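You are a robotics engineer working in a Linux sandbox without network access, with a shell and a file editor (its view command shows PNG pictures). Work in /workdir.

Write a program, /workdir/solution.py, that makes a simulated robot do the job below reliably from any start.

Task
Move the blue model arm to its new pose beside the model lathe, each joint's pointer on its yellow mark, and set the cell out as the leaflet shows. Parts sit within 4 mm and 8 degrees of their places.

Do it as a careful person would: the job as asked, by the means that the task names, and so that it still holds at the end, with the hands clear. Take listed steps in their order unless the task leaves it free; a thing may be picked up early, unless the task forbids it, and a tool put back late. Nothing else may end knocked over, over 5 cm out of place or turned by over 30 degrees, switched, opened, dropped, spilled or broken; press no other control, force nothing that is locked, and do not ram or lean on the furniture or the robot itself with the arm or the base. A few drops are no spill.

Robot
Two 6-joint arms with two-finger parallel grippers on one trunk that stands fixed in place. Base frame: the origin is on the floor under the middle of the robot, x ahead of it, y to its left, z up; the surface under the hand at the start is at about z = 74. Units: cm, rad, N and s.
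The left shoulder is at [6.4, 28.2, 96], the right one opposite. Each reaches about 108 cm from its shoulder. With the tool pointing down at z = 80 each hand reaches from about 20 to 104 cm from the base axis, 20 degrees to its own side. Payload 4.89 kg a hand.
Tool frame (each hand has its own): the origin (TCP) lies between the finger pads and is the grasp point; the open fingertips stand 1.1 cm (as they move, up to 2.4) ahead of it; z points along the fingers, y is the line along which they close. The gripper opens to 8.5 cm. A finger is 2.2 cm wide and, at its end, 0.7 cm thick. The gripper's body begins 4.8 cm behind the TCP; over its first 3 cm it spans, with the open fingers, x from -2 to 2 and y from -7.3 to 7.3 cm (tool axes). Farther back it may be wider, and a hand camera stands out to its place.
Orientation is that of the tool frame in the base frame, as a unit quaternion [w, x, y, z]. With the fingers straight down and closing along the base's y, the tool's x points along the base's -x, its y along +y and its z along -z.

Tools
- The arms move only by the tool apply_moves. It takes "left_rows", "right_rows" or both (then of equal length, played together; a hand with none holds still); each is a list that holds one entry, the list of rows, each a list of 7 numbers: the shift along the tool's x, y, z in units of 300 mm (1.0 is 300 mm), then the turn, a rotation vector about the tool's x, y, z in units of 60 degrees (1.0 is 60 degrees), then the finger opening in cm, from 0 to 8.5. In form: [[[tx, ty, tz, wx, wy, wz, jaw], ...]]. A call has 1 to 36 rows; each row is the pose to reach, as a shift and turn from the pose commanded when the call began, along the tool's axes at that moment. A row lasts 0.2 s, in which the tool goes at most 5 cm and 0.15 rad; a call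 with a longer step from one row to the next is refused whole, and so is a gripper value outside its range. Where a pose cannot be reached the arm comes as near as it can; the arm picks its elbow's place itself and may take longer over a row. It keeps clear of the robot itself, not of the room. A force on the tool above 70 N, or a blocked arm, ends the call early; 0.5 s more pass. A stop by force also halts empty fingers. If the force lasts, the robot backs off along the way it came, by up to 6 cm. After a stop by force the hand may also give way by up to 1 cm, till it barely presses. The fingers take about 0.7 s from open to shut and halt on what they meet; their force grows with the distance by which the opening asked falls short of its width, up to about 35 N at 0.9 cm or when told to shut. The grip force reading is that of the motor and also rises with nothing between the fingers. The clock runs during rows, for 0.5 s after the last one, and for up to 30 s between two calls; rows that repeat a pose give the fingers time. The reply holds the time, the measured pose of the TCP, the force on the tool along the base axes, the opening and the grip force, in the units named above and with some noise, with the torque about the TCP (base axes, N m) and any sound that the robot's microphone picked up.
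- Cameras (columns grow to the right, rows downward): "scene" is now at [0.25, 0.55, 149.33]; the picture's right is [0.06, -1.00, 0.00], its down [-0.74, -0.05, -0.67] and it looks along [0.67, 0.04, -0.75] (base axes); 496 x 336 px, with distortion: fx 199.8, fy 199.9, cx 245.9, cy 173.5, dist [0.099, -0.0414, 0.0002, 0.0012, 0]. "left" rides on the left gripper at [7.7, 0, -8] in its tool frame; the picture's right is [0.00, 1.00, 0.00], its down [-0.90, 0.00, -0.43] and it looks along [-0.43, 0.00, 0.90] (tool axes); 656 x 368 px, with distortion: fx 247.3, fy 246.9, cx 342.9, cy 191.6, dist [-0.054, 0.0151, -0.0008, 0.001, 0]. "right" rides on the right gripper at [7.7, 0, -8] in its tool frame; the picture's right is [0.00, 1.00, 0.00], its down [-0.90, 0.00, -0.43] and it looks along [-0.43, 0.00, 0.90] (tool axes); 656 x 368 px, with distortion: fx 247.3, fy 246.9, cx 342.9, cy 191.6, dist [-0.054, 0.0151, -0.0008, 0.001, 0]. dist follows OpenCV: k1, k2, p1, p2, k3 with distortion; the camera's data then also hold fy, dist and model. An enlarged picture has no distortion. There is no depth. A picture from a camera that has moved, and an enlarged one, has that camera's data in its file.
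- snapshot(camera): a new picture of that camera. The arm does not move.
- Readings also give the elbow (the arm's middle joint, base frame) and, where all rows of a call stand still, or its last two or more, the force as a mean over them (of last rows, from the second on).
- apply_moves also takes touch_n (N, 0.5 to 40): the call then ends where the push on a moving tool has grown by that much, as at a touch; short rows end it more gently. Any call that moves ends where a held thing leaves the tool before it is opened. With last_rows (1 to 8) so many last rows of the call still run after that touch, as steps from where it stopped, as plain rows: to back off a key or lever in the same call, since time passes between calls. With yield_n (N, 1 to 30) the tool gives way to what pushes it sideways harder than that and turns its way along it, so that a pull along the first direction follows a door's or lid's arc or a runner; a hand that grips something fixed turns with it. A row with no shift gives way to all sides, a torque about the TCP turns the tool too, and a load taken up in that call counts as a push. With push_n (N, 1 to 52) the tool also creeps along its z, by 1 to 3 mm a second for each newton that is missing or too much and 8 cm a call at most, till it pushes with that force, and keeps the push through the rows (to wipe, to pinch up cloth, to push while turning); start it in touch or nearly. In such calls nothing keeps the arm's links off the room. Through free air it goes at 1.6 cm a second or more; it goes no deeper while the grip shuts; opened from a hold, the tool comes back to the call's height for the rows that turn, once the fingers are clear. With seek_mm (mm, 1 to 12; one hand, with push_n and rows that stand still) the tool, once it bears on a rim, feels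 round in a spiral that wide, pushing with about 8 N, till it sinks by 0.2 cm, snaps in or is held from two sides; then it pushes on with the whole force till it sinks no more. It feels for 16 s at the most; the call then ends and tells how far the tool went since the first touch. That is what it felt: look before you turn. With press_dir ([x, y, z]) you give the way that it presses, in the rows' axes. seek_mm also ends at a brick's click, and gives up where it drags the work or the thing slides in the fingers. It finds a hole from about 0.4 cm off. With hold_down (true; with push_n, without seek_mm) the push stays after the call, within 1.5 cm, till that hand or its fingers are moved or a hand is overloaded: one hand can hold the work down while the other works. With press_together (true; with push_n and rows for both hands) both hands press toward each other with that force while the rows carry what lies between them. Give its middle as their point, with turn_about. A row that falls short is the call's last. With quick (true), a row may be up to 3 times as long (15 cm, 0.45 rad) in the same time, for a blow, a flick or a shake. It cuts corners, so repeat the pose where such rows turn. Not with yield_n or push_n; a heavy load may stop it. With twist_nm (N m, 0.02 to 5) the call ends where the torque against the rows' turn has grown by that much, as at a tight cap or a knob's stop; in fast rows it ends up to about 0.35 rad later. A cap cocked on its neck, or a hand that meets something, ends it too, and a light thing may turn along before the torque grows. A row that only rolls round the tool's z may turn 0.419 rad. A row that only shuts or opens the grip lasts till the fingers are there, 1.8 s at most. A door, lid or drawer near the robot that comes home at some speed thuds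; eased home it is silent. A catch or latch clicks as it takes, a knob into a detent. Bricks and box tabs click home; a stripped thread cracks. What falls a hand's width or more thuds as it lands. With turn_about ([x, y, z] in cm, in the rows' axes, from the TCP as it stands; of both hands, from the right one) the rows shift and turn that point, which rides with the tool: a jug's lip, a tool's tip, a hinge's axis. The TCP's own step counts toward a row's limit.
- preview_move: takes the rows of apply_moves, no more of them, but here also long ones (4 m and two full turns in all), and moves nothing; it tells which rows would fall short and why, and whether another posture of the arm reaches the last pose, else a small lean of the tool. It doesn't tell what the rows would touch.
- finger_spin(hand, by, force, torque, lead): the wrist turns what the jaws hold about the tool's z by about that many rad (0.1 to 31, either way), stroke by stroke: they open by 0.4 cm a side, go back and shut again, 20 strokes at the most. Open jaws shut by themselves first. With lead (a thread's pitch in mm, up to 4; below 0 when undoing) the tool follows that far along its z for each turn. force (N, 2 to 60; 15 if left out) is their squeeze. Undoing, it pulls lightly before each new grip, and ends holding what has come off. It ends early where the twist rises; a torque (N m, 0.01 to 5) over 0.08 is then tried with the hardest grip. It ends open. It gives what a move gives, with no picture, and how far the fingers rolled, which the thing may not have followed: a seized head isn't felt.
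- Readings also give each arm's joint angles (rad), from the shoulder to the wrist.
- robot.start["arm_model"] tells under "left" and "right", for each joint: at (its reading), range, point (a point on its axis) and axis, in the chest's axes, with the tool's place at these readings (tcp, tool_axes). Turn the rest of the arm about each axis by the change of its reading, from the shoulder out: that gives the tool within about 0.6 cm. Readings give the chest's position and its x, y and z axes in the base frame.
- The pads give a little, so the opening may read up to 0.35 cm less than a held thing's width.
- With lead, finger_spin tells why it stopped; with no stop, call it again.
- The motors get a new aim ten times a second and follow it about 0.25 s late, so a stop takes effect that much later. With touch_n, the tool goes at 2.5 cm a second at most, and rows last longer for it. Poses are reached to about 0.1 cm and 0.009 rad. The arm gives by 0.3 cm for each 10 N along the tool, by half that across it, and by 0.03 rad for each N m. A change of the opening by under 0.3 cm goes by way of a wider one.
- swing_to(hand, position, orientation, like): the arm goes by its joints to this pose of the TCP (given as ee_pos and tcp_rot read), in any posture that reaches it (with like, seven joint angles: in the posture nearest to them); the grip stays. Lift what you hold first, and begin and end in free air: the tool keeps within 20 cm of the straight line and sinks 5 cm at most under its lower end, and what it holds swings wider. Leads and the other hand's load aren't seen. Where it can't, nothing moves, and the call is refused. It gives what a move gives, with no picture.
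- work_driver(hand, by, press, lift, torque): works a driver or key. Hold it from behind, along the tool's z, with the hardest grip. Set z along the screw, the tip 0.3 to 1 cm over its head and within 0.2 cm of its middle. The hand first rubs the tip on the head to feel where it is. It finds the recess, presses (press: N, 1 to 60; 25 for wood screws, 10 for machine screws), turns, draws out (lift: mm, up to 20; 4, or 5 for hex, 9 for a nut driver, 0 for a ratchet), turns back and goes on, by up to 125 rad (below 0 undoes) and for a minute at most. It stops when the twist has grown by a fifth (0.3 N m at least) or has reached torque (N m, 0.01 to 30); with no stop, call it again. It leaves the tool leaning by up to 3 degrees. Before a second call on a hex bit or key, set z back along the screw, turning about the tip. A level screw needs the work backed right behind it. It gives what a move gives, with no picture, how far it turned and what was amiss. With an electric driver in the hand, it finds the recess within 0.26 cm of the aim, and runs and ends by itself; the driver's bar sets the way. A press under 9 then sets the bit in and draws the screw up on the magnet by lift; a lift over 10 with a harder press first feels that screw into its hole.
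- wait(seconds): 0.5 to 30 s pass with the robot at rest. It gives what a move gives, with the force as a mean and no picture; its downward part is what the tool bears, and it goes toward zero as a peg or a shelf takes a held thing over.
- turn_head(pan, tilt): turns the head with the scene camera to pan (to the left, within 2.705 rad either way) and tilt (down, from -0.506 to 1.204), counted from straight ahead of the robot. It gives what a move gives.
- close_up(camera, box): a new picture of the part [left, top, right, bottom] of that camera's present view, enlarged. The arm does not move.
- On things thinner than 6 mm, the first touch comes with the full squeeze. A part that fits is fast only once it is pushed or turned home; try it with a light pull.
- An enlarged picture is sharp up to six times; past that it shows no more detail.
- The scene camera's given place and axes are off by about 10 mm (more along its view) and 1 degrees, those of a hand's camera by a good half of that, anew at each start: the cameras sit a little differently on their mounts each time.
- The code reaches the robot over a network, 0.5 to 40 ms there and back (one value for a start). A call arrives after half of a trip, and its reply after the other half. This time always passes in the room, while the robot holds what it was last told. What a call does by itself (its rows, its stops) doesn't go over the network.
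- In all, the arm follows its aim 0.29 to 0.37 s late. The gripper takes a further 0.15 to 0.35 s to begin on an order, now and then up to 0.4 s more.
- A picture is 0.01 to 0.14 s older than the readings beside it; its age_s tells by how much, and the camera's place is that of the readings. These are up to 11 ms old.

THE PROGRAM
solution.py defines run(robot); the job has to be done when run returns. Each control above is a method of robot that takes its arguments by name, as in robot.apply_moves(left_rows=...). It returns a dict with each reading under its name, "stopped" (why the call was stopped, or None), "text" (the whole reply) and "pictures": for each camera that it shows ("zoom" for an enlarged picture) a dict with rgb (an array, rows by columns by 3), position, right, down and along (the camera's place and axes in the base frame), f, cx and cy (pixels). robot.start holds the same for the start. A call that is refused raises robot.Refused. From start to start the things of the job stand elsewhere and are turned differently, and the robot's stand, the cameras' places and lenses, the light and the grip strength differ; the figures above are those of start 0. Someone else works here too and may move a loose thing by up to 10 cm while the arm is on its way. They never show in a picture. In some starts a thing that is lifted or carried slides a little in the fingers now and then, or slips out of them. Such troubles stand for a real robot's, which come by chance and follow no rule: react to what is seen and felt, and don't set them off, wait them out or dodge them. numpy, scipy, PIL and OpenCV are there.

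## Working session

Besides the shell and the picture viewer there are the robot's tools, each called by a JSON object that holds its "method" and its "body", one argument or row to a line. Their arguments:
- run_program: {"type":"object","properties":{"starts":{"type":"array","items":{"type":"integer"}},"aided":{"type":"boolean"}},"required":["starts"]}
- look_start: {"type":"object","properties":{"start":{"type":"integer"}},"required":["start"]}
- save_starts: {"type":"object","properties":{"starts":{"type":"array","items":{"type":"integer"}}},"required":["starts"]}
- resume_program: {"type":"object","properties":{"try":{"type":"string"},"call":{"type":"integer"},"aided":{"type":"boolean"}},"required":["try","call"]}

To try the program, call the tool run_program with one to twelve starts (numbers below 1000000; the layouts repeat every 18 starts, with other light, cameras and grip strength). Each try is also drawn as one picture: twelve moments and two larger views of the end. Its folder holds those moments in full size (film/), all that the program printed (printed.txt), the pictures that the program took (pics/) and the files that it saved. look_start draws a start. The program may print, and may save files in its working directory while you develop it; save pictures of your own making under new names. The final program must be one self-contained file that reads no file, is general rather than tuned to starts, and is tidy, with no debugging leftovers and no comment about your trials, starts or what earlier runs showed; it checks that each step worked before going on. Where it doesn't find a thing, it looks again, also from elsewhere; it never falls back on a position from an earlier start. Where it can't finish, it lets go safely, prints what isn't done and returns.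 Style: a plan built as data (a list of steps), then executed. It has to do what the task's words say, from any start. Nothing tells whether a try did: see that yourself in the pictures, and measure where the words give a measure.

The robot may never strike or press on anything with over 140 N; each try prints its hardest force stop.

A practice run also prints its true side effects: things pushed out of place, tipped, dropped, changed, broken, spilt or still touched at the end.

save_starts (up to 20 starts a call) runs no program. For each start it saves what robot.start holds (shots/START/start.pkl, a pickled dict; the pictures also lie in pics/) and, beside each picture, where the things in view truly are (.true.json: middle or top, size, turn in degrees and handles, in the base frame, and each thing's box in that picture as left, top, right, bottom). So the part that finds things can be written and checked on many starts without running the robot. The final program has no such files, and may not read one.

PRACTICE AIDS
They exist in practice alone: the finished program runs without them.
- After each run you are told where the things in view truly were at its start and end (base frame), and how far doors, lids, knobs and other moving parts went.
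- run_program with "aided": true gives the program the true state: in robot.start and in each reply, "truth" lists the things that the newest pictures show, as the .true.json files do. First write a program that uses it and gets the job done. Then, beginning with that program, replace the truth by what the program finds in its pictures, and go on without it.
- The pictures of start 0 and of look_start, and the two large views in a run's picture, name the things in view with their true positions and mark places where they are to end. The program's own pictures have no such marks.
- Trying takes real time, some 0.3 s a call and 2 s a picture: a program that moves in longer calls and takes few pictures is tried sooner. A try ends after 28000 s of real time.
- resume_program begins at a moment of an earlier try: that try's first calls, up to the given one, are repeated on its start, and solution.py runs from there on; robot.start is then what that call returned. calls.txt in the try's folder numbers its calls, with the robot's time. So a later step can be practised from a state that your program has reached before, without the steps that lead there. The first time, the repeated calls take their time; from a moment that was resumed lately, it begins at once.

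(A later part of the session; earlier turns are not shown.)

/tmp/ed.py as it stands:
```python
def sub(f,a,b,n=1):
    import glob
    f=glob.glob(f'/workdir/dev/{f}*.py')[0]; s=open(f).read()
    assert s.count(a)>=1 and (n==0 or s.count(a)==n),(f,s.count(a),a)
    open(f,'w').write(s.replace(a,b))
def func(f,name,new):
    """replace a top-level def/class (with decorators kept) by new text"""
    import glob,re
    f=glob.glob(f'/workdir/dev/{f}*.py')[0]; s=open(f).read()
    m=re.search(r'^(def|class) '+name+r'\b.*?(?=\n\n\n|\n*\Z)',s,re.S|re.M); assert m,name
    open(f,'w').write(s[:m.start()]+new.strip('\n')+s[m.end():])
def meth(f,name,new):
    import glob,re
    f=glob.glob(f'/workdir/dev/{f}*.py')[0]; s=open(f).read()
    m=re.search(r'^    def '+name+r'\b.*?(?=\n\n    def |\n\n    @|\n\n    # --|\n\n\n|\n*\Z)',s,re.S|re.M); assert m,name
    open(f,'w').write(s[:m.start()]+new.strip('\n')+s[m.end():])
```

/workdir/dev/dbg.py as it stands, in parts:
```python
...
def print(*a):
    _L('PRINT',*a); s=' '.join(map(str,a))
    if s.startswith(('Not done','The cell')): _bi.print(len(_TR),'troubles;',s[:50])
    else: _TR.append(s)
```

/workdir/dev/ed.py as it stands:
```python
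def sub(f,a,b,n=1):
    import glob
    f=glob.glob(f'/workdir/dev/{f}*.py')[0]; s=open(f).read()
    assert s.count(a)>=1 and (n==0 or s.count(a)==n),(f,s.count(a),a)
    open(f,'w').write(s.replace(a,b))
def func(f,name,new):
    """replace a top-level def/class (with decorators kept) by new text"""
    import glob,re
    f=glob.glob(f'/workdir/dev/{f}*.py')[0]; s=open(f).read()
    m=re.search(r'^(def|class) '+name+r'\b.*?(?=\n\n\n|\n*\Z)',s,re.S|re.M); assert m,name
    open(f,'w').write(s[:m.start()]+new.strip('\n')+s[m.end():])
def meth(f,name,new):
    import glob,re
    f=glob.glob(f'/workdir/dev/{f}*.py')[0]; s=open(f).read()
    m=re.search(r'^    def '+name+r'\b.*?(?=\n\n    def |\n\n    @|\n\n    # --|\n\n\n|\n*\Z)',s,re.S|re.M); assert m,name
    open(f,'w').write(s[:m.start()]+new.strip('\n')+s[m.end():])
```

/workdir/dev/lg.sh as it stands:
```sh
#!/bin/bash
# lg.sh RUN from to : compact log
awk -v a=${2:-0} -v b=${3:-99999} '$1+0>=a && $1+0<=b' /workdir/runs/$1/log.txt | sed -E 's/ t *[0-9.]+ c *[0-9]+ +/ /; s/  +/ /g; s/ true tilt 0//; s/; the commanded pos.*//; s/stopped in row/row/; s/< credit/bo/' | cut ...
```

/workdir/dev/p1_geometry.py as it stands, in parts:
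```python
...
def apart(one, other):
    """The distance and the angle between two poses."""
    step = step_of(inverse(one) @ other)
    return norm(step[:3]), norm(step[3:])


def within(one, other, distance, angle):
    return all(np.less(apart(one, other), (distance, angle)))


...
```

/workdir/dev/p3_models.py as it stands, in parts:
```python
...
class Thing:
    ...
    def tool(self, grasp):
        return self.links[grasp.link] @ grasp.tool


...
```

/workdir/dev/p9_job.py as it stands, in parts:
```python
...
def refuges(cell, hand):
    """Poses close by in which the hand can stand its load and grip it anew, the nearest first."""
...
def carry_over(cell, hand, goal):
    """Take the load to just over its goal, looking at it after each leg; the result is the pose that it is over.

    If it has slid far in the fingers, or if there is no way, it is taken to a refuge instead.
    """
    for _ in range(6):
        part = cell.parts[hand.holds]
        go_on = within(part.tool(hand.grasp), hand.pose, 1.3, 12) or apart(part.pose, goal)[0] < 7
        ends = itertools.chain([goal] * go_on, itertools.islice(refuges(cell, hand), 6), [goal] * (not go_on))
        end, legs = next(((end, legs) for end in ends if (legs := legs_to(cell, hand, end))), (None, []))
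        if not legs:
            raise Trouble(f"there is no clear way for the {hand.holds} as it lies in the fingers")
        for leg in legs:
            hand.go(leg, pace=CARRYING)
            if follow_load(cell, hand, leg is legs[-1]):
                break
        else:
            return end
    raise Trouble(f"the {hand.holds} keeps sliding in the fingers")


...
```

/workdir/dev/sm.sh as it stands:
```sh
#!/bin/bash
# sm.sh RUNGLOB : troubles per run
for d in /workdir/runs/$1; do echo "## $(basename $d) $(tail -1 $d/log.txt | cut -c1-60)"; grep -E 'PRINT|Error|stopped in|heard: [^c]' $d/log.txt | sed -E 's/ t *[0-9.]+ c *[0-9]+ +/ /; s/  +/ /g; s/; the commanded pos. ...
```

{"method": "run_program", "body": {
  "starts": [54,55,57,58,59,60,61,64,66,67,69,71],
  "aided": true
}}

```text
start 54: the program ran to its end; ended at 1103 s after 507 calls; force stops 0; side effects: none; picture: runs/022_start54/film.png
truly, at the start (base frame, cm): model plinth middle [51.5, -25.1, 75.6], turned 116.0 degrees; model station middle [55.7, -38.9, 77.9], turned -74.0 degrees; model drilling machine middle [65.9, -25.5, 82.2], turned 112.0 degrees; model magazine middle [81.8, 33.2, 77.5], turned 146.0 degrees; model fence middle [59.6, 35.9, 79.0], turned -88.0 degrees; model fence middle [66.1, 45.2, 79.0], turned -111.0 degrees; blue model arm middle [58.7, 17.3, 76.3], turned -83.0 degrees; model forearm middle [58.6, 18.5, 87.9], turned to 60.0 degrees (shut -75.0, open 60.0); model upper arm middle [58.3, 20.6, 86.9], turned to -30.0 degrees (shut -60.0, open 75.0); model wrist middle [59.3, 12.8, 84.0], turned to 15.0 degrees (shut -90.0, open 90.0); model turret middle [58.7, 17.3, 80.3], turned to 0.0 degrees (shut -165.0, open 165.0)
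truly, at the end (base frame, cm): model plinth middle [55.5, -2.5, 76.8], turned -90.0 degrees; model station middle [61.5, -10.0, 79.1], turned -90.0 degrees; model drilling machine middle [72.8, -11.5, 83.4], turned -91.0 degrees; model magazine middle [53.5, 7.0, 78.7], turned 90.0 degrees; model fence middle [56.0, -15.5, 80.2], turned -90.0 degrees; model fence middle [56.0, 24.3, 80.2], turned -90.0 degrees; blue model arm middle [55.5, -2.4, 78.5], turned -89.0 degrees
truly, parts that move: model forearm turns from -75 (shut) to 60 (open) degrees: 60 at the start, 15.1 to 60 on the way, 15.5 at the end; model upper arm turns from -60 (shut) to 75 (open) degrees: -30 at the start, -30.1 to 30.7 on the way, 30.7 at the end; model wrist turns from -90 (shut) to 90 (open) degrees: 15 at the start, -46.8 to 15.1 on the way, -44.8 at the end; model turret turns from -165 (shut) to 165 (open) degrees: 0 at the start, -0.4 to 134.1 on the way, 134.1 at the end
0 troubles; The cell is set out.

start 55: the program ran to its end; ended at 1043 s after 476 calls; force stops 0; side effects: none; picture: runs/022_start55/film.png
truly, at the start (base frame, cm): model plinth middle [70.6, -31.9, 75.6], turned 64.0 degrees; model station middle [66.0, -41.1, 77.9], turned 14.0 degrees; model drilling machine middle [76.9, -43.0, 82.2], turned 65.0 degrees; model magazine middle [52.0, 26.8, 77.5], turned -142.0 degrees; model fence middle [75.0, 24.8, 79.0], turned -119.0 degrees; model fence middle [62.8, 28.9, 79.0], turned -117.0 degrees; blue model arm middle [58.5, 6.0, 76.3], turned -49.0 degrees; model forearm middle [57.7, 6.9, 87.9], turned to 60.0 degrees (shut -75.0, open 60.0); model upper arm middle [56.3, 8.5, 86.9], turned to -30.0 degrees (shut -60.0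, open 75.0); model wrist middle [61.5, 2.6, 84.0], turned to 15.0 degrees (shut -90.0, open 90.0); model turret middle [58.5, 6.0, 80.3], turned to 0.0 degrees (shut -165.0, open 165.0)
truly, at the end (base frame, cm): model plinth middle [55.5, -12.5, 76.8], turned -90.0 degrees; model station middle [61.5, -20.0, 79.1], turned -90.0 degrees; model drilling machine middle [72.8, -21.5, 83.4], turned -90.0 degrees; model magazine middle [53.5, -3.0, 78.7], turned 90.0 degrees; model fence middle [56.0, -25.5, 80.2], turned -90.0 degrees; model fence middle [56.0, 14.4, 80.2], turned -90.0 degrees; blue model arm middle [55.5, -12.5, 78.5], turned -90.0 degrees
truly, parts that move: model forearm turns from -75 (shut) to 60 (open) degrees: 60 at the start, 14.6 to 60 on the way, 15.5 at the end; model upper arm turns from -60 (shut) to 75 (open) degrees: -30 at the start, -30.5 to 31.5 on the way, 30.4 at the end; model wrist turns from -90 (shut) to 90 (open) degrees: 15 at the start, -46.1 to 15.1 on the way, -44.8 at the end; model turret turns from -165 (shut) to 165 (open) degrees: 0 at the start, -0.4 to 135.2 on the way, 135 at the end
1 troubles; The cell is set out.

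start 57: the program ran to its end; ended at 220 s after 90 calls; force stops 0; side effects: model upper arm is still touched; picture: runs/022_start57/film.png
truly, at the start (base frame, cm): model plinth middle [56.3, -18.6, 75.6], turned -24.0 degrees; model station middle [62.0, -29.7, 77.9], turned -102.0 degrees; model drilling machine middle [73.0, -24.3, 82.2], turned 16.0 degrees; model magazine middle [50.9, 44.2, 77.5], turned 36.0 degrees; model fence middle [55.4, 37.4, 79.0], turned -95.0 degrees; model fence middle [73.4, 48.6, 79.0], turned -58.0 degrees; blue model arm middle [78.1, 37.7, 75.1], turned -146.0 degrees; model wrist middle [74.5, 35.2, 82.9], turned to 15.3 degrees (shut -90.0, open 90.0); model forearm middle [79.3, 38.4, 86.7], turned to 60.0 degrees (shut -75.0, open 60.0); model upper arm middle [81.0, 39.6, 85.6], turned to -32.0 degrees (shut -60.0, open 75.0); model turret middle [78.1, 37.7, 79.1], turned to -0.0 degrees (shut -165.0, open 165.0); model leaflet middle [95.9, 10.0, 98.3], turned -90.0 degrees
truly, at the end (base frame, cm): model plinth middle [55.5, 2.5, 76.8], turned -90.0 degrees; model station middle [62.0, -29.7, 77.9], turned -102.0 degrees; model drilling machine middle [73.0, -24.3, 82.2], turned 16.0 degrees; model magazine middle [50.9, 44.2, 77.5], turned 36.0 degrees; model fence middle [55.4, 37.4, 79.0], turned -95.0 degrees; model fence middle [73.4, 48.6, 79.0], turned -58.0 degrees; blue model arm middle [78.5, 38.0, 75.5], turned -146.0 degrees; model upper arm middle [81.0, 39.7, 86.2], turned to -28.3 degrees (shut -60.0, open 75.0); model forearm middle [79.2, 38.5, 87.1], turned to 60.0 degrees (shut -75.0, open 60.0); model turret middle [78.5, 38.0, 79.4], turned to 0.3 degrees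 (shut -165.0, open 165.0); model wrist middle [74.6, 35.3, 83.0], turned to 15.2 degrees (shut -90.0, open 90.0); model leaflet middle [95.9, 10.0, 98.3], turned -90.0 degrees
truly, parts that move: model wrist turns from -90 (shut) to 90 (open) degrees: 15.3 at the start, 15.2 to 15.3 on the way, 15.2 at the end; model forearm turns from -75 (shut) to 60 (open) degrees: 60 at the start, 60 to 60 on the way, 60 at the end; model upper arm turns from -60 (shut) to 75 (open) degrees: -32 at the start, -32 to -28.3 on the way, -28.3 at the end; model turret turns from -165 (shut) to 165 (open) degrees: -0 at the start, -0 to 0.6 on the way, 0.3 at the end
EXCEPTION TypeError: can't multiply sequence by non-int of type 'numpy.bool'

start 58: the program ran to its end; ended at 1244 s after 559 calls; force stops 0; side effects: none; picture: runs/022_start58/film.png
truly, at the start (base frame, cm): model plinth middle [53.0, -28.0, 75.6], turned 136.0 degrees; model station middle [50.2, -40.7, 77.9], turned -1.0 degrees; model drilling machine middle [73.7, -33.0, 82.2], turned -156.0 degrees; model magazine middle [56.5, 41.6, 77.5], turned -6.0 degrees; model fence middle [76.2, 28.9, 79.0], turned -103.0 degrees; model fence middle [57.6, 29.3, 79.0], turned -96.0 degrees; blue model arm middle [55.8, 9.5, 76.3], turned 157.0 degrees; model forearm middle [56.9, 9.1, 87.9], turned to 60.0 degrees (shut -75.0, open 60.0); model upper arm middle [58.9, 8.2, 86.9], turned to -30.0 degrees (shut -60.0, open 75.0); model wrist middle [51.6, 11.3, 84.0], turned to 15.0 degrees (shut -90.0, open 90.0); model turret middle [55.8, 9.5, 80.3], turned to 0.0 degrees (shut -165.0, open 165.0)
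truly, at the end (base frame, cm): model plinth middle [55.5, -7.5, 76.8], turned -90.0 degrees; model station middle [61.5, -15.0, 79.1], turned -90.0 degrees; model drilling machine middle [72.8, -16.5, 83.4], turned -90.0 degrees; model magazine middle [53.5, 2.0, 78.7], turned -90.0 degrees; model fence middle [56.0, 19.3, 80.2], turned -90.0 degrees; model fence middle [56.0, -20.5, 80.2], turned -90.0 degrees; blue model arm middle [55.5, -7.4, 78.5], turned -90.0 degrees
truly, parts that move: model forearm turns from -75 (shut) to 60 (open) degrees: 60 at the start, 14.7 to 60 on the way, 15.5 at the end; model upper arm turns from -60 (shut) to 75 (open) degrees: -30 at the start, -30.2 to 31.4 on the way, 31.2 at the end; model wrist turns from -90 (shut) to 90 (open) degrees: 15 at the start, -49.4 to 15.1 on the way, -47 at the end; model turret turns from -165 (shut) to 165 (open) degrees: 0 at the start, -0.4 to 135.2 on the way, 134.9 at the end
0 troubles; The cell is set out.

start 59: the program ran to its end; ended at 670 s after 310 calls; force stops 0; side effects: model magazine is still touched; picture: runs/022_start59/film.png
truly, at the start (base frame, cm): model plinth middle [67.7, -41.0, 75.6], turned -41.0 degrees; model station middle [79.1, -53.2, 77.9], turned 4.0 degrees; model drilling machine middle [80.4, -42.5, 82.2], turned 25.0 degrees; model magazine middle [66.6, 23.5, 77.5], turned 168.0 degrees; model fence middle [80.0, 19.5, 79.0], turned -87.0 degrees; model fence middle [83.1, 26.5, 79.0], turned -78.0 degrees; blue model arm middle [74.4, 5.5, 76.3], turned 52.0 degrees; model forearm middle [73.7, 4.6, 87.9], turned to 60.0 degrees (shut -75.0, open 60.0); model upper arm middle [72.4, 2.9, 86.9], turned to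 -30.0 degrees (shut -60.0, open 75.0); model wrist middle [77.2, 9.1, 84.0], turned to 15.0 degrees (shut -90.0, open 90.0); model turret middle [74.4, 5.5, 80.3], turned to 0.0 degrees (shut -165.0, open 165.0)
truly, at the end (base frame, cm): model plinth middle [65.5, -17.5, 76.8], turned -90.0 degrees; model station middle [71.5, -25.0, 79.1], turned -90.0 degrees; model drilling machine middle [82.8, -26.5, 83.4], turned -90.0 degrees; model magazine middle [66.8, 23.5, 77.8], turned 167.0 degrees; model fence middle [80.0, 19.5, 79.0], turned -87.0 degrees; model fence middle [83.1, 26.5, 79.0], turned -78.0 degrees; blue model arm middle [65.5, -17.5, 78.5], turned -90.0 degrees; model wrist middle [75.6, -7.5, 85.6], turned to -44.8 degrees (shut -90.0, open 90.0); model forearm middle [71.6, -11.4, 89.0], turned to 15.4 degrees (shut -75.0, open 60.0); model upper arm middle [67.9, -15.2, 89.1], turned to 30.6 degrees (shut -60.0, open 75.0); model turret middle [65.5, -17.5, 82.5], turned to 134.8 degrees (shut -165.0, open 165.0)
truly, parts that move: model forearm turns from -75 (shut) to 60 (open) degrees: 60 at the start, 14.9 to 60 on the way, 15.4 at the end; model upper arm turns from -60 (shut) to 75 (open) degrees: -30 at the start, -30.4 to 30.6 on the way, 30.6 at the end; model wrist turns from -90 (shut) to 90 (open) degrees: 15 at the start, -45.6 to 15.2 on the way, -44.8 at the end; model turret turns from -165 (shut) to 165 (open) degrees: 0 at the start, -0.3 to 134.8 on the way, 134.8 at the end
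EXCEPTION TypeError: can't multiply sequence by non-int of type 'numpy.bool'

start 60: the program ran to its end; ended at 1266 s after 605 calls; force stops 0; side effects: none; picture: runs/022_start60/film.png
truly, at the start (base frame, cm): model plinth middle [45.5, -46.1, 75.6], turned -91.0 degrees; model station middle [75.5, -41.8, 77.9], turned 66.0 degrees; model drilling machine middle [72.0, -33.0, 82.2], turned 91.0 degrees; model magazine middle [50.0, 30.3, 77.5], turned -140.0 degrees; model fence middle [57.2, 24.0, 79.0], turned -87.0 degrees; model fence middle [67.2, 32.5, 79.0], turned -94.0 degrees; blue model arm middle [41.5, 5.5, 75.7], turned 80.0 degrees; model forearm middle [38.6, 4.2, 86.9], turned to 60.0 degrees (shut -75.0, open 60.0); model wrist middle [40.5, 9.9, 83.5], turned to 15.0 degrees (shut -90.0, open 90.0); model upper arm middle [38.4, 2.1, 85.8], turned to -31.3 degrees (shut -60.0, open 75.0); model turret middle [40.6, 5.5, 79.6], turned to -0.2 degrees (shut -165.0, open 165.0); model leaflet middle [90.8, -3.9, 98.3], turned -89.0 degrees
truly, at the end (base frame, cm): model plinth middle [50.5, -12.5, 76.8], turned -90.0 degrees; model station middle [56.5, -20.0, 79.1], turned -90.0 degrees; model drilling machine middle [67.8, -21.5, 83.4], turned -90.0 degrees; model magazine middle [48.5, -3.0, 78.7], turned -90.0 degrees; model fence middle [51.0, -25.5, 80.2], turned -90.0 degrees; model fence middle [51.0, 14.3, 80.2], turned -90.0 degrees; blue model arm middle [50.5, -12.4, 78.5], turned -90.0 degrees
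truly, parts that move: model forearm turns from -75 (shut) to 60 (open) degrees: 60 at the start, 14.5 to 60 on the way, 15.5 at the end; model wrist turns from -90 (shut) to 90 (open) degrees: 15 at the start, -49.5 to 15.2 on the way, -47.5 at the end; model upper arm turns from -60 (shut) to 75 (open) degrees: -31.3 at the start, -31.4 to 30.8 on the way, 30.8 at the end; model turret turns from -165 (shut) to 165 (open) degrees: -0.2 at the start, -0.6 to 135 on the way, 135 at the end
0 troubles; The cell is set out.

start 61: the program ran to its end; ended at 1074 s after 519 calls; force stops 0; side effects: none; picture: runs/022_start61/film.png
truly, at the start (base frame, cm): model plinth middle [74.6, -37.1, 75.6], turned 171.0 degrees; model station middle [66.7, -49.0, 77.9], turned -123.0 degrees; model drilling machine middle [88.0, -39.2, 82.2], turned 91.0 degrees; model magazine middle [84.1, 24.9, 77.5], turned -29.0 degrees; model fence middle [66.6, 20.8, 79.0], turned -97.0 degrees; model fence middle [83.0, 33.6, 79.0], turned -63.0 degrees; blue model arm middle [61.5, 30.5, 75.1], turned 89.0 degrees; model forearm middle [61.5, 29.1, 86.7], turned to 60.0 degrees (shut -75.0, open 60.0); model upper arm middle [61.4, 27.0, 85.6], turned to -32.0 degrees (shut -60.0, open 75.0); model wrist middle [61.5, 35.0, 82.9], turned to 15.3 degrees (shut -90.0, open 90.0); model turret middle [61.5, 30.5, 79.1], turned to -0.0 degrees (shut -165.0, open 165.0)
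truly, at the end (base frame, cm): model plinth middle [60.5, -12.5, 76.8], turned -90.0 degrees; model station middle [66.5, -20.0, 79.1], turned -90.0 degrees; model drilling machine middle [77.8, -21.5, 83.4], turned -91.0 degrees; model magazine middle [58.5, -3.0, 78.7], turned 90.0 degrees; model fence middle [61.0, -25.5, 80.2], turned 90.0 degrees; model fence middle [61.0, 14.3, 80.2], turned -90.0 degrees; blue model arm middle [60.5, -12.5, 78.5], turned -90.0 degrees
truly, parts that move: model forearm turns from -75 (shut) to 60 (open) degrees: 60 at the start, 15.1 to 60 on the way, 15.5 at the end; model upper arm turns from -60 (shut) to 75 (open) degrees: -32 at the start, -32 to 30.9 on the way, 30.5 at the end; model wrist turns from -90 (shut) to 90 (open) degrees: 15.3 at the start, -46.7 to 15.3 on the way, -44.8 at the end; model turret turns from -165 (shut) to 165 (open) degrees: -0 at the start, -0.1 to 135 on the way, 135 at the end
0 troubles; The cell is set out.

start 64: the program ran to its end; ended at 1030 s after 482 calls; force stops 0; side effects: none; picture: runs/022_start64/film.png
truly, at the start (base frame, cm): model plinth middle [64.5, -28.8, 75.6], turned -29.0 degrees; model station middle [70.6, -18.6, 77.9], turned 104.0 degrees; model drilling machine middle [86.9, -27.8, 82.2], turned -69.0 degrees; model magazine middle [52.1, 43.9, 77.5], turned -156.0 degrees; model fence middle [77.9, 40.9, 79.0], turned -102.0 degrees; model fence middle [66.0, 39.5, 79.0], turned -117.0 degrees; blue model arm middle [66.4, 18.1, 76.3], turned 87.0 degrees; model forearm middle [66.3, 16.9, 87.9], turned to 60.0 degrees (shut -75.0, open 60.0); model wrist middle [66.6, 22.6, 84.0], turned to 15.0 degrees (shut -90.0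, open 90.0); model upper arm middle [66.2, 14.8, 86.9], turned to -30.0 degrees (shut -60.0, open 75.0); model turret middle [66.4, 18.1, 80.3], turned to 0.0 degrees (shut -165.0, open 165.0); model leaflet middle [100.9, 10.0, 98.3], turned -90.0 degrees
truly, at the end (base frame, cm): model plinth middle [60.5, 2.5, 76.8], turned -90.0 degrees; model station middle [66.5, -5.0, 79.1], turned -90.0 degrees; model drilling machine middle [77.8, -6.5, 83.4], turned -90.0 degrees; model magazine middle [58.5, 12.0, 78.7], turned -90.0 degrees; model fence middle [61.0, 29.3, 80.2], turned -90.0 degrees; model fence middle [61.0, -10.5, 80.2], turned -90.0 degrees; blue model arm middle [60.5, 2.4, 78.5], turned -90.0 degrees
truly, parts that move: model forearm turns from -75 (shut) to 60 (open) degrees: 60 at the start, 15.4 to 60 on the way, 15.5 at the end; model wrist turns from -90 (shut) to 90 (open) degrees: 15 at the start, -45.9 to 15.1 on the way, -44.8 at the end; model upper arm turns from -60 (shut) to 75 (open) degrees: -30 at the start, -30.2 to 30.5 on the way, 30.4 at the end; model turret turns from -165 (shut) to 165 (open) degrees: 0 at the start, -0.2 to 135.5 on the way, 135.2 at the end
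1 troubles; The cell is set out.

start 66: the program ran to its end; ended at 1006 s after 465 calls; force stops 0; side effects: none; picture: runs/022_start66/film.png
truly, at the start (base frame, cm): model plinth middle [69.8, -35.0, 75.6], turned -22.0 degrees; model station middle [54.8, -35.0, 77.9], turned -71.0 degrees; model drilling machine middle [81.7, -36.8, 82.2], turned 137.0 degrees; model magazine middle [61.2, 24.6, 77.5], turned 17.0 degrees; model fence middle [82.6, 23.3, 79.0], turned -92.0 degrees; model fence middle [58.8, 34.8, 79.0], turned -107.0 degrees; blue model arm middle [51.2, 5.1, 75.1], turned -67.0 degrees; model forearm middle [50.7, 6.3, 86.7], turned to 60.0 degrees (shut -75.0, open 60.0); model upper arm middle [49.9, 8.3, 85.6], turned to -31.9 degrees (shut -60.0, open 75.0); model wrist middle [52.9, 0.9, 82.9], turned to 15.3 degrees (shut -90.0, open 90.0); model turret middle [51.2, 5.1, 79.1], turned to 0.0 degrees (shut -165.0, open 165.0)
truly, at the end (base frame, cm): model plinth middle [60.5, -12.5, 76.8], turned -90.0 degrees; model station middle [66.5, -20.0, 79.1], turned -90.0 degrees; model drilling machine middle [77.8, -21.5, 83.4], turned -90.0 degrees; model magazine middle [58.5, -3.0, 78.7], turned -90.0 degrees; model fence middle [61.0, -25.5, 80.2], turned -90.0 degrees; model fence middle [61.0, 14.3, 80.2], turned -90.0 degrees; blue model arm middle [60.5, -12.5, 78.5], turned -90.0 degrees
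truly, parts that move: model forearm turns from -75 (shut) to 60 (open) degrees: 60 at the start, 14.7 to 60 on the way, 15.4 at the end; model upper arm turns from -60 (shut) to 75 (open) degrees: -31.9 at the start, -31.9 to 30.7 on the way, 30.6 at the end; model wrist turns from -90 (shut) to 90 (open) degrees: 15.3 at the start, -46.2 to 15.3 on the way, -44.8 at the end; model turret turns from -165 (shut) to 165 (open) degrees: 0 at the start, -0.3 to 135.3 on the way, 135.1 at the end
1 troubles; The cell is set out.

start 67: the program ran to its end; ended at 1023 s after 477 calls; force stops 0; side effects: none; picture: runs/022_start67/film.png
truly, at the start (base frame, cm): model plinth middle [41.1, -26.8, 75.6], turned -176.0 degrees; model station middle [60.4, -23.5, 77.9], turned 145.0 degrees; model drilling machine middle [73.0, -32.8, 82.2], turned 76.0 degrees; model magazine middle [43.4, 35.3, 77.5], turned 59.0 degrees; model fence middle [72.2, 31.4, 79.0], turned -119.0 degrees; model fence middle [57.9, 43.3, 79.0], turned -122.0 degrees; blue model arm middle [50.2, 11.3, 76.3], turned 49.0 degrees; model wrist middle [53.2, 14.8, 84.0], turned to 15.0 degrees (shut -90.0, open 90.0); model forearm middle [49.5, 10.4, 87.9], turned to 60.0 degrees (shut -75.0, open 60.0); model upper arm middle [48.1, 8.8, 86.9], turned to -30.0 degrees (shut -60.0, open 75.0); model turret middle [50.2, 11.3, 80.3], turned to 0.0 degrees (shut -165.0, open 165.0); model leaflet middle [90.9, 5.0, 98.3], turned -90.0 degrees
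truly, at the end (base frame, cm): model plinth middle [50.5, -2.5, 76.8], turned -91.0 degrees; model station middle [56.5, -10.0, 79.1], turned -90.0 degrees; model drilling machine middle [67.8, -11.5, 83.4], turned -90.0 degrees; model magazine middle [48.5, 7.0, 78.7], turned 90.0 degrees; model fence middle [51.0, -15.5, 80.2], turned -90.0 degrees; model fence middle [51.0, 24.3, 80.2], turned -90.0 degrees; blue model arm middle [50.5, -2.5, 78.5], turned -91.0 degrees
truly, parts that move: model wrist turns from -90 (shut) to 90 (open) degrees: 15 at the start, -45.6 to 15.1 on the way, -44.8 at the end; model forearm turns from -75 (shut) to 60 (open) degrees: 60 at the start, 14.4 to 60 on the way, 15.4 at the end; model upper arm turns from -60 (shut) to 75 (open) degrees: -30 at the start, -30.2 to 31.3 on the way, 30.5 at the end; model turret turns from -165 (shut) to 165 (open) degrees: 0 at the start, -0.1 to 135.9 on the way, 135.4 at the end
0 troubles; The cell is set out.

start 69: the program ran to its end; ended at 1020 s after 471 calls; force stops 0; side effects: none; picture: runs/022_start69/film.png
truly, at the start (base frame, cm): model plinth middle [47.5, -30.6, 75.6], turned -161.0 degrees; model station middle [65.3, -32.1, 77.9], turned 1.0 degrees; model drilling machine middle [80.2, -25.4, 82.2], turned 1.0 degrees; model magazine middle [55.9, 36.2, 77.5], turned 17.0 degrees; model fence middle [77.8, 30.5, 79.0], turned -91.0 degrees; model fence middle [66.6, 42.1, 79.0], turned -108.0 degrees; blue model arm middle [65.5, 15.2, 76.3], turned -78.0 degrees; model forearm middle [65.2, 16.3, 87.9], turned to 60.0 degrees (shut -75.0, open 60.0); model upper arm middle [64.8, 18.4, 86.9], turned to -30.0 degrees (shut -60.0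, open 75.0); model wrist middle [66.4, 10.7, 84.0], turned to 15.0 degrees (shut -90.0, open 90.0); model turret middle [65.5, 15.2, 80.3], turned to 0.0 degrees (shut -165.0, open 165.0)
truly, at the end (base frame, cm): model plinth middle [55.5, -2.5, 76.8], turned -90.0 degrees; model station middle [61.5, -10.0, 79.1], turned -90.0 degrees; model drilling machine middle [72.8, -11.5, 83.4], turned -89.0 degrees; model magazine middle [53.5, 7.0, 78.7], turned 90.0 degrees; model fence middle [56.0, -15.5, 80.2], turned 90.0 degrees; model fence middle [56.0, 24.3, 80.2], turned -90.0 degrees; blue model arm middle [55.5, -2.6, 78.5], turned -90.0 degrees
truly, parts that move: model forearm turns from -75 (shut) to 60 (open) degrees: 60 at the start, 15.5 to 60 on the way, 15.8 at the end; model upper arm turns from -60 (shut) to 75 (open) degrees: -30 at the start, -30.2 to 30.8 on the way, 30.8 at the end; model wrist turns from -90 (shut) to 90 (open) degrees: 15 at the start, -46.9 to 15.1 on the way, -44.8 at the end; model turret turns from -165 (shut) to 165 (open) degrees: 0 at the start, -0.1 to 134.9 on the way, 134.9 at the end
0 troubles; The cell is set out.

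start 71: the program ran to its end; ended at 1072 s after 489 calls; force stops 0; side effects: none; picture: runs/022_start71/film.png
truly, at the start (base frame, cm): model plinth middle [55.4, -34.7, 75.6], turned -123.0 degrees; model station middle [62.3, -24.1, 77.9], turned -155.0 degrees; model drilling machine middle [74.1, -36.2, 82.2], turned -164.0 degrees; model magazine middle [54.6, 37.0, 77.5], turned -85.0 degrees; model fence middle [72.7, 33.1, 79.0], turned -102.0 degrees; model fence middle [79.2, 38.5, 79.0], turned -83.0 degrees; blue model arm middle [65.5, 13.1, 76.3], turned 22.0 degrees; model forearm middle [64.4, 12.7, 87.9], turned to 60.0 degrees (shut -75.0, open 60.0); model upper arm middle [62.4, 11.9, 86.9], turned to -30.0 degrees (shut -60.0, open 75.0); model wrist middle [69.7, 14.9, 84.0], turned to 15.0 degrees (shut -90.0, open 90.0); model turret middle [65.5, 13.1, 80.3], turned to 0.0 degrees (shut -165.0, open 165.0)
truly, at the end (base frame, cm): model plinth middle [60.5, -2.5, 76.8], turned -90.0 degrees; model station middle [66.5, -10.0, 79.1], turned -90.0 degrees; model drilling machine middle [77.8, -11.5, 83.4], turned -91.0 degrees; model magazine middle [58.5, 7.0, 78.7], turned -90.0 degrees; model fence middle [61.0, -15.5, 80.2], turned -90.0 degrees; model fence middle [61.0, 24.3, 80.2], turned -90.0 degrees; blue model arm middle [60.4, -2.5, 78.5], turned -89.0 degrees
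truly, parts that move: model forearm turns from -75 (shut) to 60 (open) degrees: 60 at the start, 14.6 to 60 on the way, 15.4 at the end; model upper arm turns from -60 (shut) to 75 (open) degrees: -30 at the start, -36 to 30.9 on the way, 30.6 at the end; model wrist turns from -90 (shut) to 90 (open) degrees: 15 at the start, -46.8 to 15.1 on the way, -44.8 at the end; model turret turns from -165 (shut) to 165 (open) degrees: 0 at the start, 0 to 134.7 on the way, 134.7 at the end
0 troubles; The cell is set out.
```

```bash
cd /workdir; cat > /tmp/e2.py <<'E'
exec(open('/workdir/dev/ed.py').read())
sub('p9','''        go_on = within(part.tool(hand.grasp), hand.pose, 1.3, 12) or apart(part.pose, goal)[0] < 7
        ends = itertools.chain([goal] * go_on, itertools.islice(refuges(cell, hand), 6), [goal] * (not go_on))
''','''        go_on = within(part.tool(hand.grasp), hand.pose, 1.3, 12) or apart(part.pose, goal)[0] < 7
        close_by = itertools.islice(refuges(cell, hand), 6)
        ends = itertools.chain([goal], close_by) if go_on else itertools.chain(close_by, [goal])
''')
E
python3 /tmp/e2.py; dev/sm.sh '022*' | grep -v 'set out' | cut -c1-170; python3 dev/slips.py '022*'; python3 dev/st.py '022*' | cut -c1-220
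```

```text
## 022_start54 real 1429 cpu 180
## 022_start55 real 1382 cpu 177
 55 send right 12 {} False miss [ 0.12 -0.01 0.19] 0.1 F [0.3 0.2 0.9] gap 5.22 row 12 (right hand): the held thing left the tool
 55 set the plinth on its pegs: the right hand was stopped on its way
## 022_start57 real 433 cpu 80
TypeError: can't multiply sequence by non-int of type 'numpy.bool'
## 022_start58 real 1641 cpu 210
## 022_start59 real 1001 cpu 122
TypeError: can't multiply sequence by non-int of type 'numpy.bool'
## 022_start60 real 1595 cpu 207
## 022_start61 real 1417 cpu 185
## 022_start64 real 1304 cpu 162
 402 send left 8 {} False miss [-0. 0.01 -0.04] 0.3 F [ 0. -0.1 -0.7] gap 0.00 row 8 (left hand): the held thing left the tool
 402 set the left fence on its pegs: the left hand was stopped on its way
## 022_start66 real 1298 cpu 162
 207 set the station on its pegs: a close look does not show the station where it should be
## 022_start67 real 1424 cpu 190
## 022_start69 real 1259 cpu 160
## 022_start71 real 1491 cpu 177
022_start55 55 plinth moved [-0.6 -0.3  1.7] tilt 0 11 gap 5.58 5.22 F 0.8 dt 3.5 held 15.1 foot 75.2 stopped in row 12 (right hand): the held
022_start57 88 odel a moved [0.2 0.  1.6] tilt 0 0 gap 2.09 2.09 F 16.8 dt 2.7 held 4.5 foot 74.3 
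022_start58 102 odel a moved [-0.3 -0.   0.2] tilt 3 2 gap 2.09 2.09 F 20.4 dt 5.7 held 19.1 foot 80.1 
022_start59 307 magazi moved [0.3 0.  1.6] tilt 0 5 gap 2.13 2.13 F 23.9 dt 2.6 held 4.5 foot 74.1 
022_start61 92 odel a moved [-0.3 -0.   0.3] tilt 0 3 gap 2.1 2.1 F 19.1 dt 2.6 held 2.6 foot 75.7 
022_start61 95 odel a moved [-0.4  0.1  0.2] tilt 3 5 gap 2.1 2.1 F 17.9 dt 4.1 held 6.7 foot 75.5 
022_start64 402 fence moved [-2.9  2.1  3.7] tilt 0 0 gap 0.57 0.0 F 22.0 dt 2.3 held 10.0 foot 74.0 stopped in row 8 (left hand): the held t
examine arm True  79 sup [0.73 0.76 0.86] fill [1.17 1.27 1.38] 0.73/1.3@22_58:462 0.75/1.3@22_60:564 0.75/1.3@22_60:503
examine drill True  28 sup [0.84 0.87 0.94] fill [-0.32 -0.26  0.05] 
examine fence True  44 sup [0.79 0.91 0.96] fill [1.25 1.27 1.62] 
examine magazine True  22 sup [0.93 0.95 0.97] fill [1.33 1.42 1.51] 
examine plinth True  12 sup [0.97 0.97 0.99] fill [1.4  1.52 1.75] 
examine station True  23 sup [0.9  0.9  0.94] fill [-0.08  0.2   0.58] 
track arm False  7 sup [0.75 0.76 0.79] fill [1.48 1.49 1.55] 0.91/1.9@22_60:84 0.80/1.5@22_60:91 0.80/1.5@22_60:95 0.79/1.5@22_57:83 0.78/1.6@22_60:87 0.77/1.6@22_57:80 0.75/1.5@22_57:87
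track arm False multi 1 sup [0.83 0.83 0.83] fill [1.6 1.6 1.6] 0.83/1.6@22_57:90
track arm True  155 sup [0.75 0.77 0.84] fill [-0.09  0.44  1.38] 0.75/1.3@22_58:109 0.76/0.7@22_69:179 0.76/1.0@22_61:189
track arm True multi 49 sup [0.6  0.71 0.79] fill [0.3  0.54 1.14] 0.60/0.8@22_59:110 0.68/1.1@22_58:146 0.70/0.7@22_67:109
track drill True  103 sup [0.77 0.84 0.94] fill [0.79 0.95 1.66] 
track drill True multi 4 sup [0.6  0.62 0.74] fill [1.5  1.54 1.83] 0.60/1.8@22_67:274 0.72/1.8@22_60:283 0.75/1.8@22_55:274
track fence False  1 sup [0.8 0.8 0.8] fill [1.27 1.27 1.27] 0.80/1.3@22_64:430
track fence True  257 sup [0.76 0.8  0.91] fill [0.91 1.08 1.52] 
track fence True multi 14 sup [0.81 0.82 0.9 ] fill [1.28 1.48 1.72] 
track magazine True  117 sup [0.77 0.85 0.95] fill [0.91 1.14 1.57] 
track magazine True multi 1 sup [0.84 0.84 0.84] fill [1.35 1.35 1.35] 
track plinth False  4 sup [0.86 0.88 0.96] fill [1.74 1.76 1.84] 0.97/1.8@22_55:84 0.96/1.9@22_55:75 0.96/1.8@22_55:78 0.86/1.7@22_55:82
track plinth False multi 1 sup [0.95 0.95 0.95] fill [1.81 1.81 1.81] 0.95/1.8@22_55:72
track plinth True  112 sup [0.75 0.85 0.96] fill [1.43 1.79 1.94] 0.75/1.9@22_58:51 0.82/1.8@22_57:63 0.82/1.9@22_64:51
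track plinth True multi 4 sup [0.72 0.72 0.73] fill [1.63 1.64 1.7 ] 0.72/1.9@22_67:50 0.73/1.6@22_67:64 0.73/1.7@22_58:63
track station True  104 sup [0.77 0.85 0.96] fill [-0.22  0.81  1.68] 
```

```bash
cd /workdir; W=175 dev/lg.sh 022_start55 50 100 | grep -v ' bo True' | grep -v 'follow_load same' | head -50; echo; W=175 dev/lg.sh 022_start66 200 216;  echo; W=175 dev/lg.sh 022_start64 396 432 | grep -v ' bo True' | grep -v 'follow_load same'
```

```text
 50 < track plinth [26.83 6.66 0.76] yaw 153.4 lean 0.2 ERR [ 0.05 0.08 -0.04 0.35]
 50 > carry_over right
 51 send right 12 {} True miss [-0. -0.06 -0.01] 0.3 F [-0.4 0.1 -1.1] gap 5.58 
 52 < track plinth [23.02 3.64 1.2 ] yaw 122.9 lean 0.1 ERR [ 0.13 0.09 -0. -0.06]
 53 send right 12 {} True miss [0.15 0.01 0.07] 0.3 F [ 0.3 -1.2 -1.9] gap 5.58 
 54 < track plinth [19.1 0.76 1.77] yaw 92.3 lean 0.3 ERR [ 0.05 0.01 -0.03 0.29]
 55 send right 12 {} False miss [ 0.12 -0.01 0.19] 0.1 F [0.3 0.2 0.9] gap 5.22 row 12 (right hand): the held thing left the tool
 55 TROUBLE in carry_over the right hand was stopped on its way
 55 PRINT set the plinth on its pegs: the right hand was stopped on its way
 55 > let_go
 55 > release right
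 57 === STEP find the parts
 57 > find_missing
 64 bo False sup 0.34 n 305 fill [143.04 103.04]
 64 bo False sup 0.33 n 324 fill [116.69 102.83]
 64 === STEP set the plinth on its pegs
 64 > set_out plinth (7.5, -8.5, 0)
 65 > review
 66 < next_carry [plinth left g3 to [ 7.5 -8.5 0. ] -0 cost -1.9]
 66 > perform [plinth left g3 to [ 7.5 -8.5 0. ] -0 cost -1.9]
 66 > grip left plinth
 72 < track plinth [15.45 -2.05 0.71] yaw 64.0 lean 10.3 ERR [-0.06 0.36 0.71 -0.04] true tilt 11
 74 send left 9 {'touch_n': 12} True miss [-0.13 -0.07 0.04] 0.2 F [-1.4 0.5 0.3] gap 7.65 
 75 < track plinth [15.41 -2.07 0.69] yaw 63.9 lean 11.1 ERR [-0.08 0.4 0.69 -0.11] true tilt 11
 76 send left 6 {} True miss [-0.12 -0.07 0.04] 0.2 F [-0.2 -0.7 -0.5] gap 5.61 
 76 < grip gap 5.61
 76 > review plinth
 78 < track plinth [15.38 -2.15 0.69] yaw 63.8 lean 11.1 ERR [-0.06 0.33 0.69 -0.16] true tilt 12
 79 send left 9 {} True miss [ 0.08 -0.1 -0.06] 0.2 F [ 0.9 0.3 -0.9] gap 5.61 
 82 < track plinth [15.41 -1.95 3.7 ] yaw 63.8 lean 11.3 ERR [-0.06 0.4 0.7 -0.16] true tilt 11
 82 > carry_over left
 83 send left 13 {} True miss [ 0.07 -0.08 0.07] 0.2 F [-0.6 -0.2 -1.8] gap 5.61 
 84 < track plinth [11.49 -5.06 3.48] yaw 31.8 lean 5.6 ERR [ 0.13 0.22 0.38 -0.23] true tilt 6
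 85 send left 13 {} True miss [-0. -0.05 0.04] 0.1 F [ 0.3 -0.2 -1.5] gap 5.61 
 88 < track plinth [ 7.55 -8.51 3.15] yaw 0.1 lean 0.2 ERR [ 0.08 0.06 -0.05 0.13]
 88 > set_down left
 89 send left 5 {} True miss [-0.11 -0.05 -0.01] 0.3 F [ 0.9 -1.1 -1.6] gap 5.61 
 90 send left 10 {'touch_n': 8} False miss [ 0.03 -0.12 0.95] 0.3 F [ 0.8 0.4 -0.9] gap 5.61 row 7 (left hand): the force on the tool changed by as much as was asked
 91 send left 5 {'push_n': 10, 'seek_mm': 4} False miss [ 0.03 0.12 -0.71] 0.7 F [ 1.2 0.3 -0.5] gap 5.61 row 5 (left hand): it sank and bears again, or is held from two sides
 91 < set_down off goal [ 0. 0.06 -0.06 0.13 -0.02 -0.32]
 91 > release left
 93 > examine left plinth
 97 < examine plinth [ 7.49 -8.49 0. ] yaw -0.4 lean 0.0 ERR [ 0.01 0.02 0. -0.36] seated (7.5, -8.5, 0) doubtful False
 97 === STEP set the arm on the plinth
 97 > set_out arm (7.5, -8.5, 2.2)
 99 > review
 100 < next_carry [arm right g0 to [ 7.5 -8.5 2.2] -0 cost -1.3]
 100 > perform [arm right g0 to [ 7.5 -8.5 2.2] -0 cost -1.3]
 100 > grip right arm

 200 bo True sup 0.90 n 477 fill [254.9 176.03]
 200 < examine arm [ 7.46 -8.49 2.2 ] yaw 0.0 lean 0.0 [134.71 30.38 15.33 -44.17] ERR [0.03 0.1 0. 0.04] trueJ [135.1 30.6 15.4 -44.8] seated (7.5, -8.5, 2.2) doubtful False
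 200 === STEP set the station on its pegs
 200 > set_out station (15, -2.5, 0)
 201 > review
 202 > examine right station
 207 bo False sup 0.30 n 469 fill [101.43 110.6 ]
 207 bo False sup 0.31 n 469 fill [102.83 110.73]
 207 bo False sup 0.33 n 471 fill [100.26 110.46]
 207 bo False sup 0.34 n 452 fill [ 99.01 109.83]
 207 bo False sup 0.34 n 430 fill [120.08 106.18]
 207 bo False sup 0.32 n 392 fill [122.09 104.85]
 207 TROUBLE in examine a close look does not show the station where it should be
 207 PRINT set the station on its pegs: a close look does not show the station where it should be
 207 > let_go
 207 === STEP find the parts
 207 > find_missing
 214 bo False sup 0.36 n 729 fill [137.03 135.66]
 214 bo False sup 0.36 n 729 fill [137.03 135.66]
 214 bo False sup 0.35 n 732 fill [141.46 138.17]
 214 bo False sup 0.35 n 732 fill [142.19 138.55]
 214 bo False sup 0.29 n 628 fill [152.73 132.55]
 214 bo False sup 0.25 n 671 fill [160.45 148.99]
 214 bo True sup 0.43 n 729 fill [205.7 136.47]
 214 bo True sup 0.64 n 726 fill [223.85 136.79]
 214 bo True sup 0.64 n 725 fill [224.42 136.55]
 214 bo True sup 0.65 n 726 fill [224.07 136.95]
 214 bo True sup 0.65 n 726 fill [224.08 136.96]
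 214 bo True sup 0.65 n 726 fill [224.56 136.64]
 214 === STEP set the station on its pegs
 214 > set_out station (15, -2.5, 0)
 215 > review
 216 < next_carry [station right g0 to [15. -2.5 0. ] 0 cost -1.9]
 216 > perform [station right g0 to [15. -2.5 0. ] 0 cost -1.9]
 216 > grip right station

 397 < track fence [-30.88 8.99 0.8 ] yaw 167.9 lean 0.1 ERR [-0.03 -0.04 0. -0.09]
 397 > carry_over left
 398 send left 8 {} True miss [ 0.04 -0.02 -0.04] 0.3 F [0.5 0.4 0.1] gap 0.57 
 399 < track fence [-27.98 4.69 1.37] yaw 171.0 lean 0.4 ERR [-0.03 -0.03 -0.03 0.01]
 400 send left 8 {} True miss [0.02 0.03 0.03] 0.4 F [ 0.1 1. -0.1] gap 0.57 
 401 < track fence [-25.17 0.44 2. ] yaw 173.7 lean 0.3 ERR [ 0.02 -0.05 -0. -0.26]
 402 send left 8 {} False miss [-0. 0.01 -0.04] 0.3 F [ 0. -0.1 -0.7] gap 0.00 row 8 (left hand): the held thing left the tool
 402 TROUBLE in carry_over the left hand was stopped on its way
 402 PRINT set the left fence on its pegs: the left hand was stopped on its way
 402 > let_go
 402 > release left
 404 === STEP find the parts
 404 > find_missing
 410 bo False sup 0.33 n 787 fill [-119.57 97.79]
 410 bo False sup 0.34 n 818 fill [-106.15 97.8 ]
 410 bo False sup 0.38 n 753 fill [-64.12 97.51]
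 410 bo False sup 0.38 n 753 fill [-70.65 100.92]
 410 bo False sup 0.46 n 771 fill [28.5 98.39]
 410 === STEP set the left fence on its pegs
 410 > set_out fence (-19.37, -8, 0)
 411 > review
 412 < next_carry [second fence left g9 to [-19.37 -8. 0. ] 180 cost -2.3]
 412 > perform [second fence left g9 to [-19.37 -8. 0. ] 180 cost -2.3]
 412 > grip left second fence
 416 < track fence [-24.23 -0.79 -1.33] yaw 175.5 lean 5.0 ERR [-0.02 0.02 -0.13 0.5 ]
 418 send left 12 {'touch_n': 12} True miss [ 0. 0.02 -0.02] 0.3 F [0.1 0. 0.3] gap 2.99 
 419 < track fence [-24.22 -0.86 -1.32] yaw 175.6 lean 6.1 ERR [-0.08 0. -0.12 0.63]
 420 send left 6 {} True miss [ 0.03 0.09 -0.01] 0.3 F [ 0.2 -0.3 -0.6] gap 0.58 
 420 < grip gap 0.58
 420 > review second fence
 422 < track fence [-24.28 -0.76 -1.33] yaw 175.7 lean 6.1 ERR [ 0.02 -0.03 -0.13 -0.31]
 423 send left 7 {} True miss [ 0.01 0.06 -0.03] 0.3 F [-0.7 -0.1 -0.1] gap 0.58 
 425 < track fence [-24.22 -0.86 0.73] yaw 175.6 lean 6.4 ERR [-0.09 -0.09 -0.07 -0.4 ]
 425 > carry_over left
 426 send left 8 {} True miss [ 0.06 -0.03 -0.02] 0.4 F [-0.2 -0.2 -0.1] gap 0.58 
 427 < track fence [-21.7 -4.66 2.02] yaw 177.6 lean 4.6 ERR [-0.09 -0.12 0.32 -0.35] true tilt 3
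 428 send left 8 {} True miss [ 0.02 0.03 -0.03] 0.4 F [-0.5 -0.1 -0.8] gap 0.58 
 430 < track fence [-19.37 -8.24 3.15] yaw 179.9 lean 1.3 ERR [ 0.24 -0.05 0.55 -0.11] true tilt 6
 430 > set_down left
 431 send left 5 {} True miss [-0.02 0.04 -0.01] 0.2 F [ 0.3 -0.7 -0.7] gap 0.58 
 432 send left 10 {'touch_n': 8} False miss [ 0. -0.05 0.83] 0.1 F [ 0.3 -0.1 -0.6] gap 0.58 row 7 (left hand): the force on the tool changed by as much as was asked
```

```bash
cd /workdir; grep -A9 '< survey' runs/022_start66/log.txt | cut -c1-150; W=175 dev/lg.sh 022_start66 216 226 | head; W=175 dev/lg.sh 022_start64 404 437 | grep -E ' bo |examine|set_down'; for r in runs/022*; do grep -A9 '< survey' $r/log.txt | grep -E 'ERR' | python3 -c "
import sys,re
for l in sys.stdin:
    e=list(map(float,re.search(r'ERR \[([^\]]*)\]',l)[1].split()))
    if max(map(abs,e[:3]))>.3 or abs(e[3])>3: print('$r'[-7:],' '.join(l.split())[:150])
"; done
```

```text
  35 t  84.4 c   57  < survey 
      drill drill [31.88 12.79 -1.2 ] yaw -132.1 lean 0.0  ERR [0.12 0.   0.   0.93] true tilt 0
      arm arm [-10.05 -17.83  -1.2 ] yaw 22.7 lean 0.0 [  0.   -31.34  59.99  13.86] ERR [-0.02  0.02  0.   -0.24] true tilt 0 trueJ [nan nan nan nan]
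      first fence fence [-39.78 -10.13  -1.2 ] yaw 163.2 lean 0.0  ERR [0.06 0.04 0.   0.19] true tilt 0
      second fence fence [-28.31  13.69  -1.2 ] yaw 177.8 lean 0.0  ERR [ 0.09  0.1   0.   -0.17] true tilt 0
      station station [ 30.49 -13.21  -1.2 ] yaw 108.7 lean 0.0  ERR [ 1.03 -0.43  0.   89.71] true tilt 0
      plinth plinth [30.05  0.83 -1.2 ] yaw 68.3 lean 0.0  ERR [0.07 0.03 0.   0.3 ] true tilt 0
      magazine magazine [-29.59  -7.82  -1.2 ] yaw 106.6 lean 0.0  ERR [-0.02  0.06  0.   -0.34] true tilt 0
      board [69.02 -4.93 75.2 ] -89.96 missing set() doubtful {'station'}
  35 t  84.4 c   57  === STEP set the plinth on its pegs
 216 < next_carry [station right g0 to [15. -2.5 0. ] 0 cost -1.9]
 216 > perform [station right g0 to [15. -2.5 0. ] 0 cost -1.9]
 216 > grip right station
 220 bo True sup 0.98 n 225 fill [85.56 46.07]
 220 < track station [ 29.96 -14.24 -1.2 ] yaw 19.0 lean 0.0 ERR [-0. 0.1 0. -0.01]
 222 send right 12 {'touch_n': 12} True miss [0.05 0.11 0. ] 0.2 F [-1. 0.2 0. ] gap 7.00 
 223 bo True sup 0.98 n 197 fill [89.97 47.86]
 223 < track station [ 29.98 -14.23 -1.2 ] yaw 19.0 lean 0.0 ERR [ 0. 0.09 0. -0.01]
 224 send right 6 {} True miss [0.04 0.09 0.01] 0.2 F [-0.8 -1.2 -0.8] gap 4.89 
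 225 send right 6 {} True miss [0.04 0.09 0.01] 0.2 F [-0.3 -0.6 0. ] gap 4.89 
 410 bo False sup 0.33 n 787 fill [-119.57 97.79]
 410 bo False sup 0.34 n 818 fill [-106.15 97.8 ]
 410 bo False sup 0.38 n 753 fill [-64.12 97.51]
 410 bo False sup 0.38 n 753 fill [-70.65 100.92]
 410 bo False sup 0.46 n 771 fill [28.5 98.39]
 410 bo True sup 0.62 n 702 fill [164.46 98.3 ]
 416 bo True sup 0.96 n 142 fill [36.22 19.05]
 419 bo True sup 0.91 n 132 fill [28.45 18.56]
 422 bo True sup 0.80 n 117 fill [24.1 17.5]
 425 bo True sup 0.76 n 316 fill [53.75 43.88]
 427 bo True sup 0.85 n 124 fill [26.02 18.17]
 430 bo True sup 0.80 n 328 fill [56.44 44.51]
 430 > set_down left
 433 < set_down off goal [-0.28 -0.18 0.29 0.24 -1.04 -0.2 ]
 435 > examine left second fence
start60 arm arm [-10.48 -17.21 -0.47] yaw 169.4 lean 13.7 [ 0. -31.34 60.02 15.52] ERR [ 0.27 0.03 0.83 -0.63] true tilt 14 trueJ [nan nan nan nan]
start66 station station [ 30.49 -13.21 -1.2 ] yaw 108.7 lean 0.0 ERR [ 1.03 -0.43 0. 89.71] true tilt 0
start69 drill drill [30.57 16.92 -1.4 ] yaw 91.8 lean 8.1 ERR [ 0.72 -0.2 -0.2 0.76] true tilt 0
```

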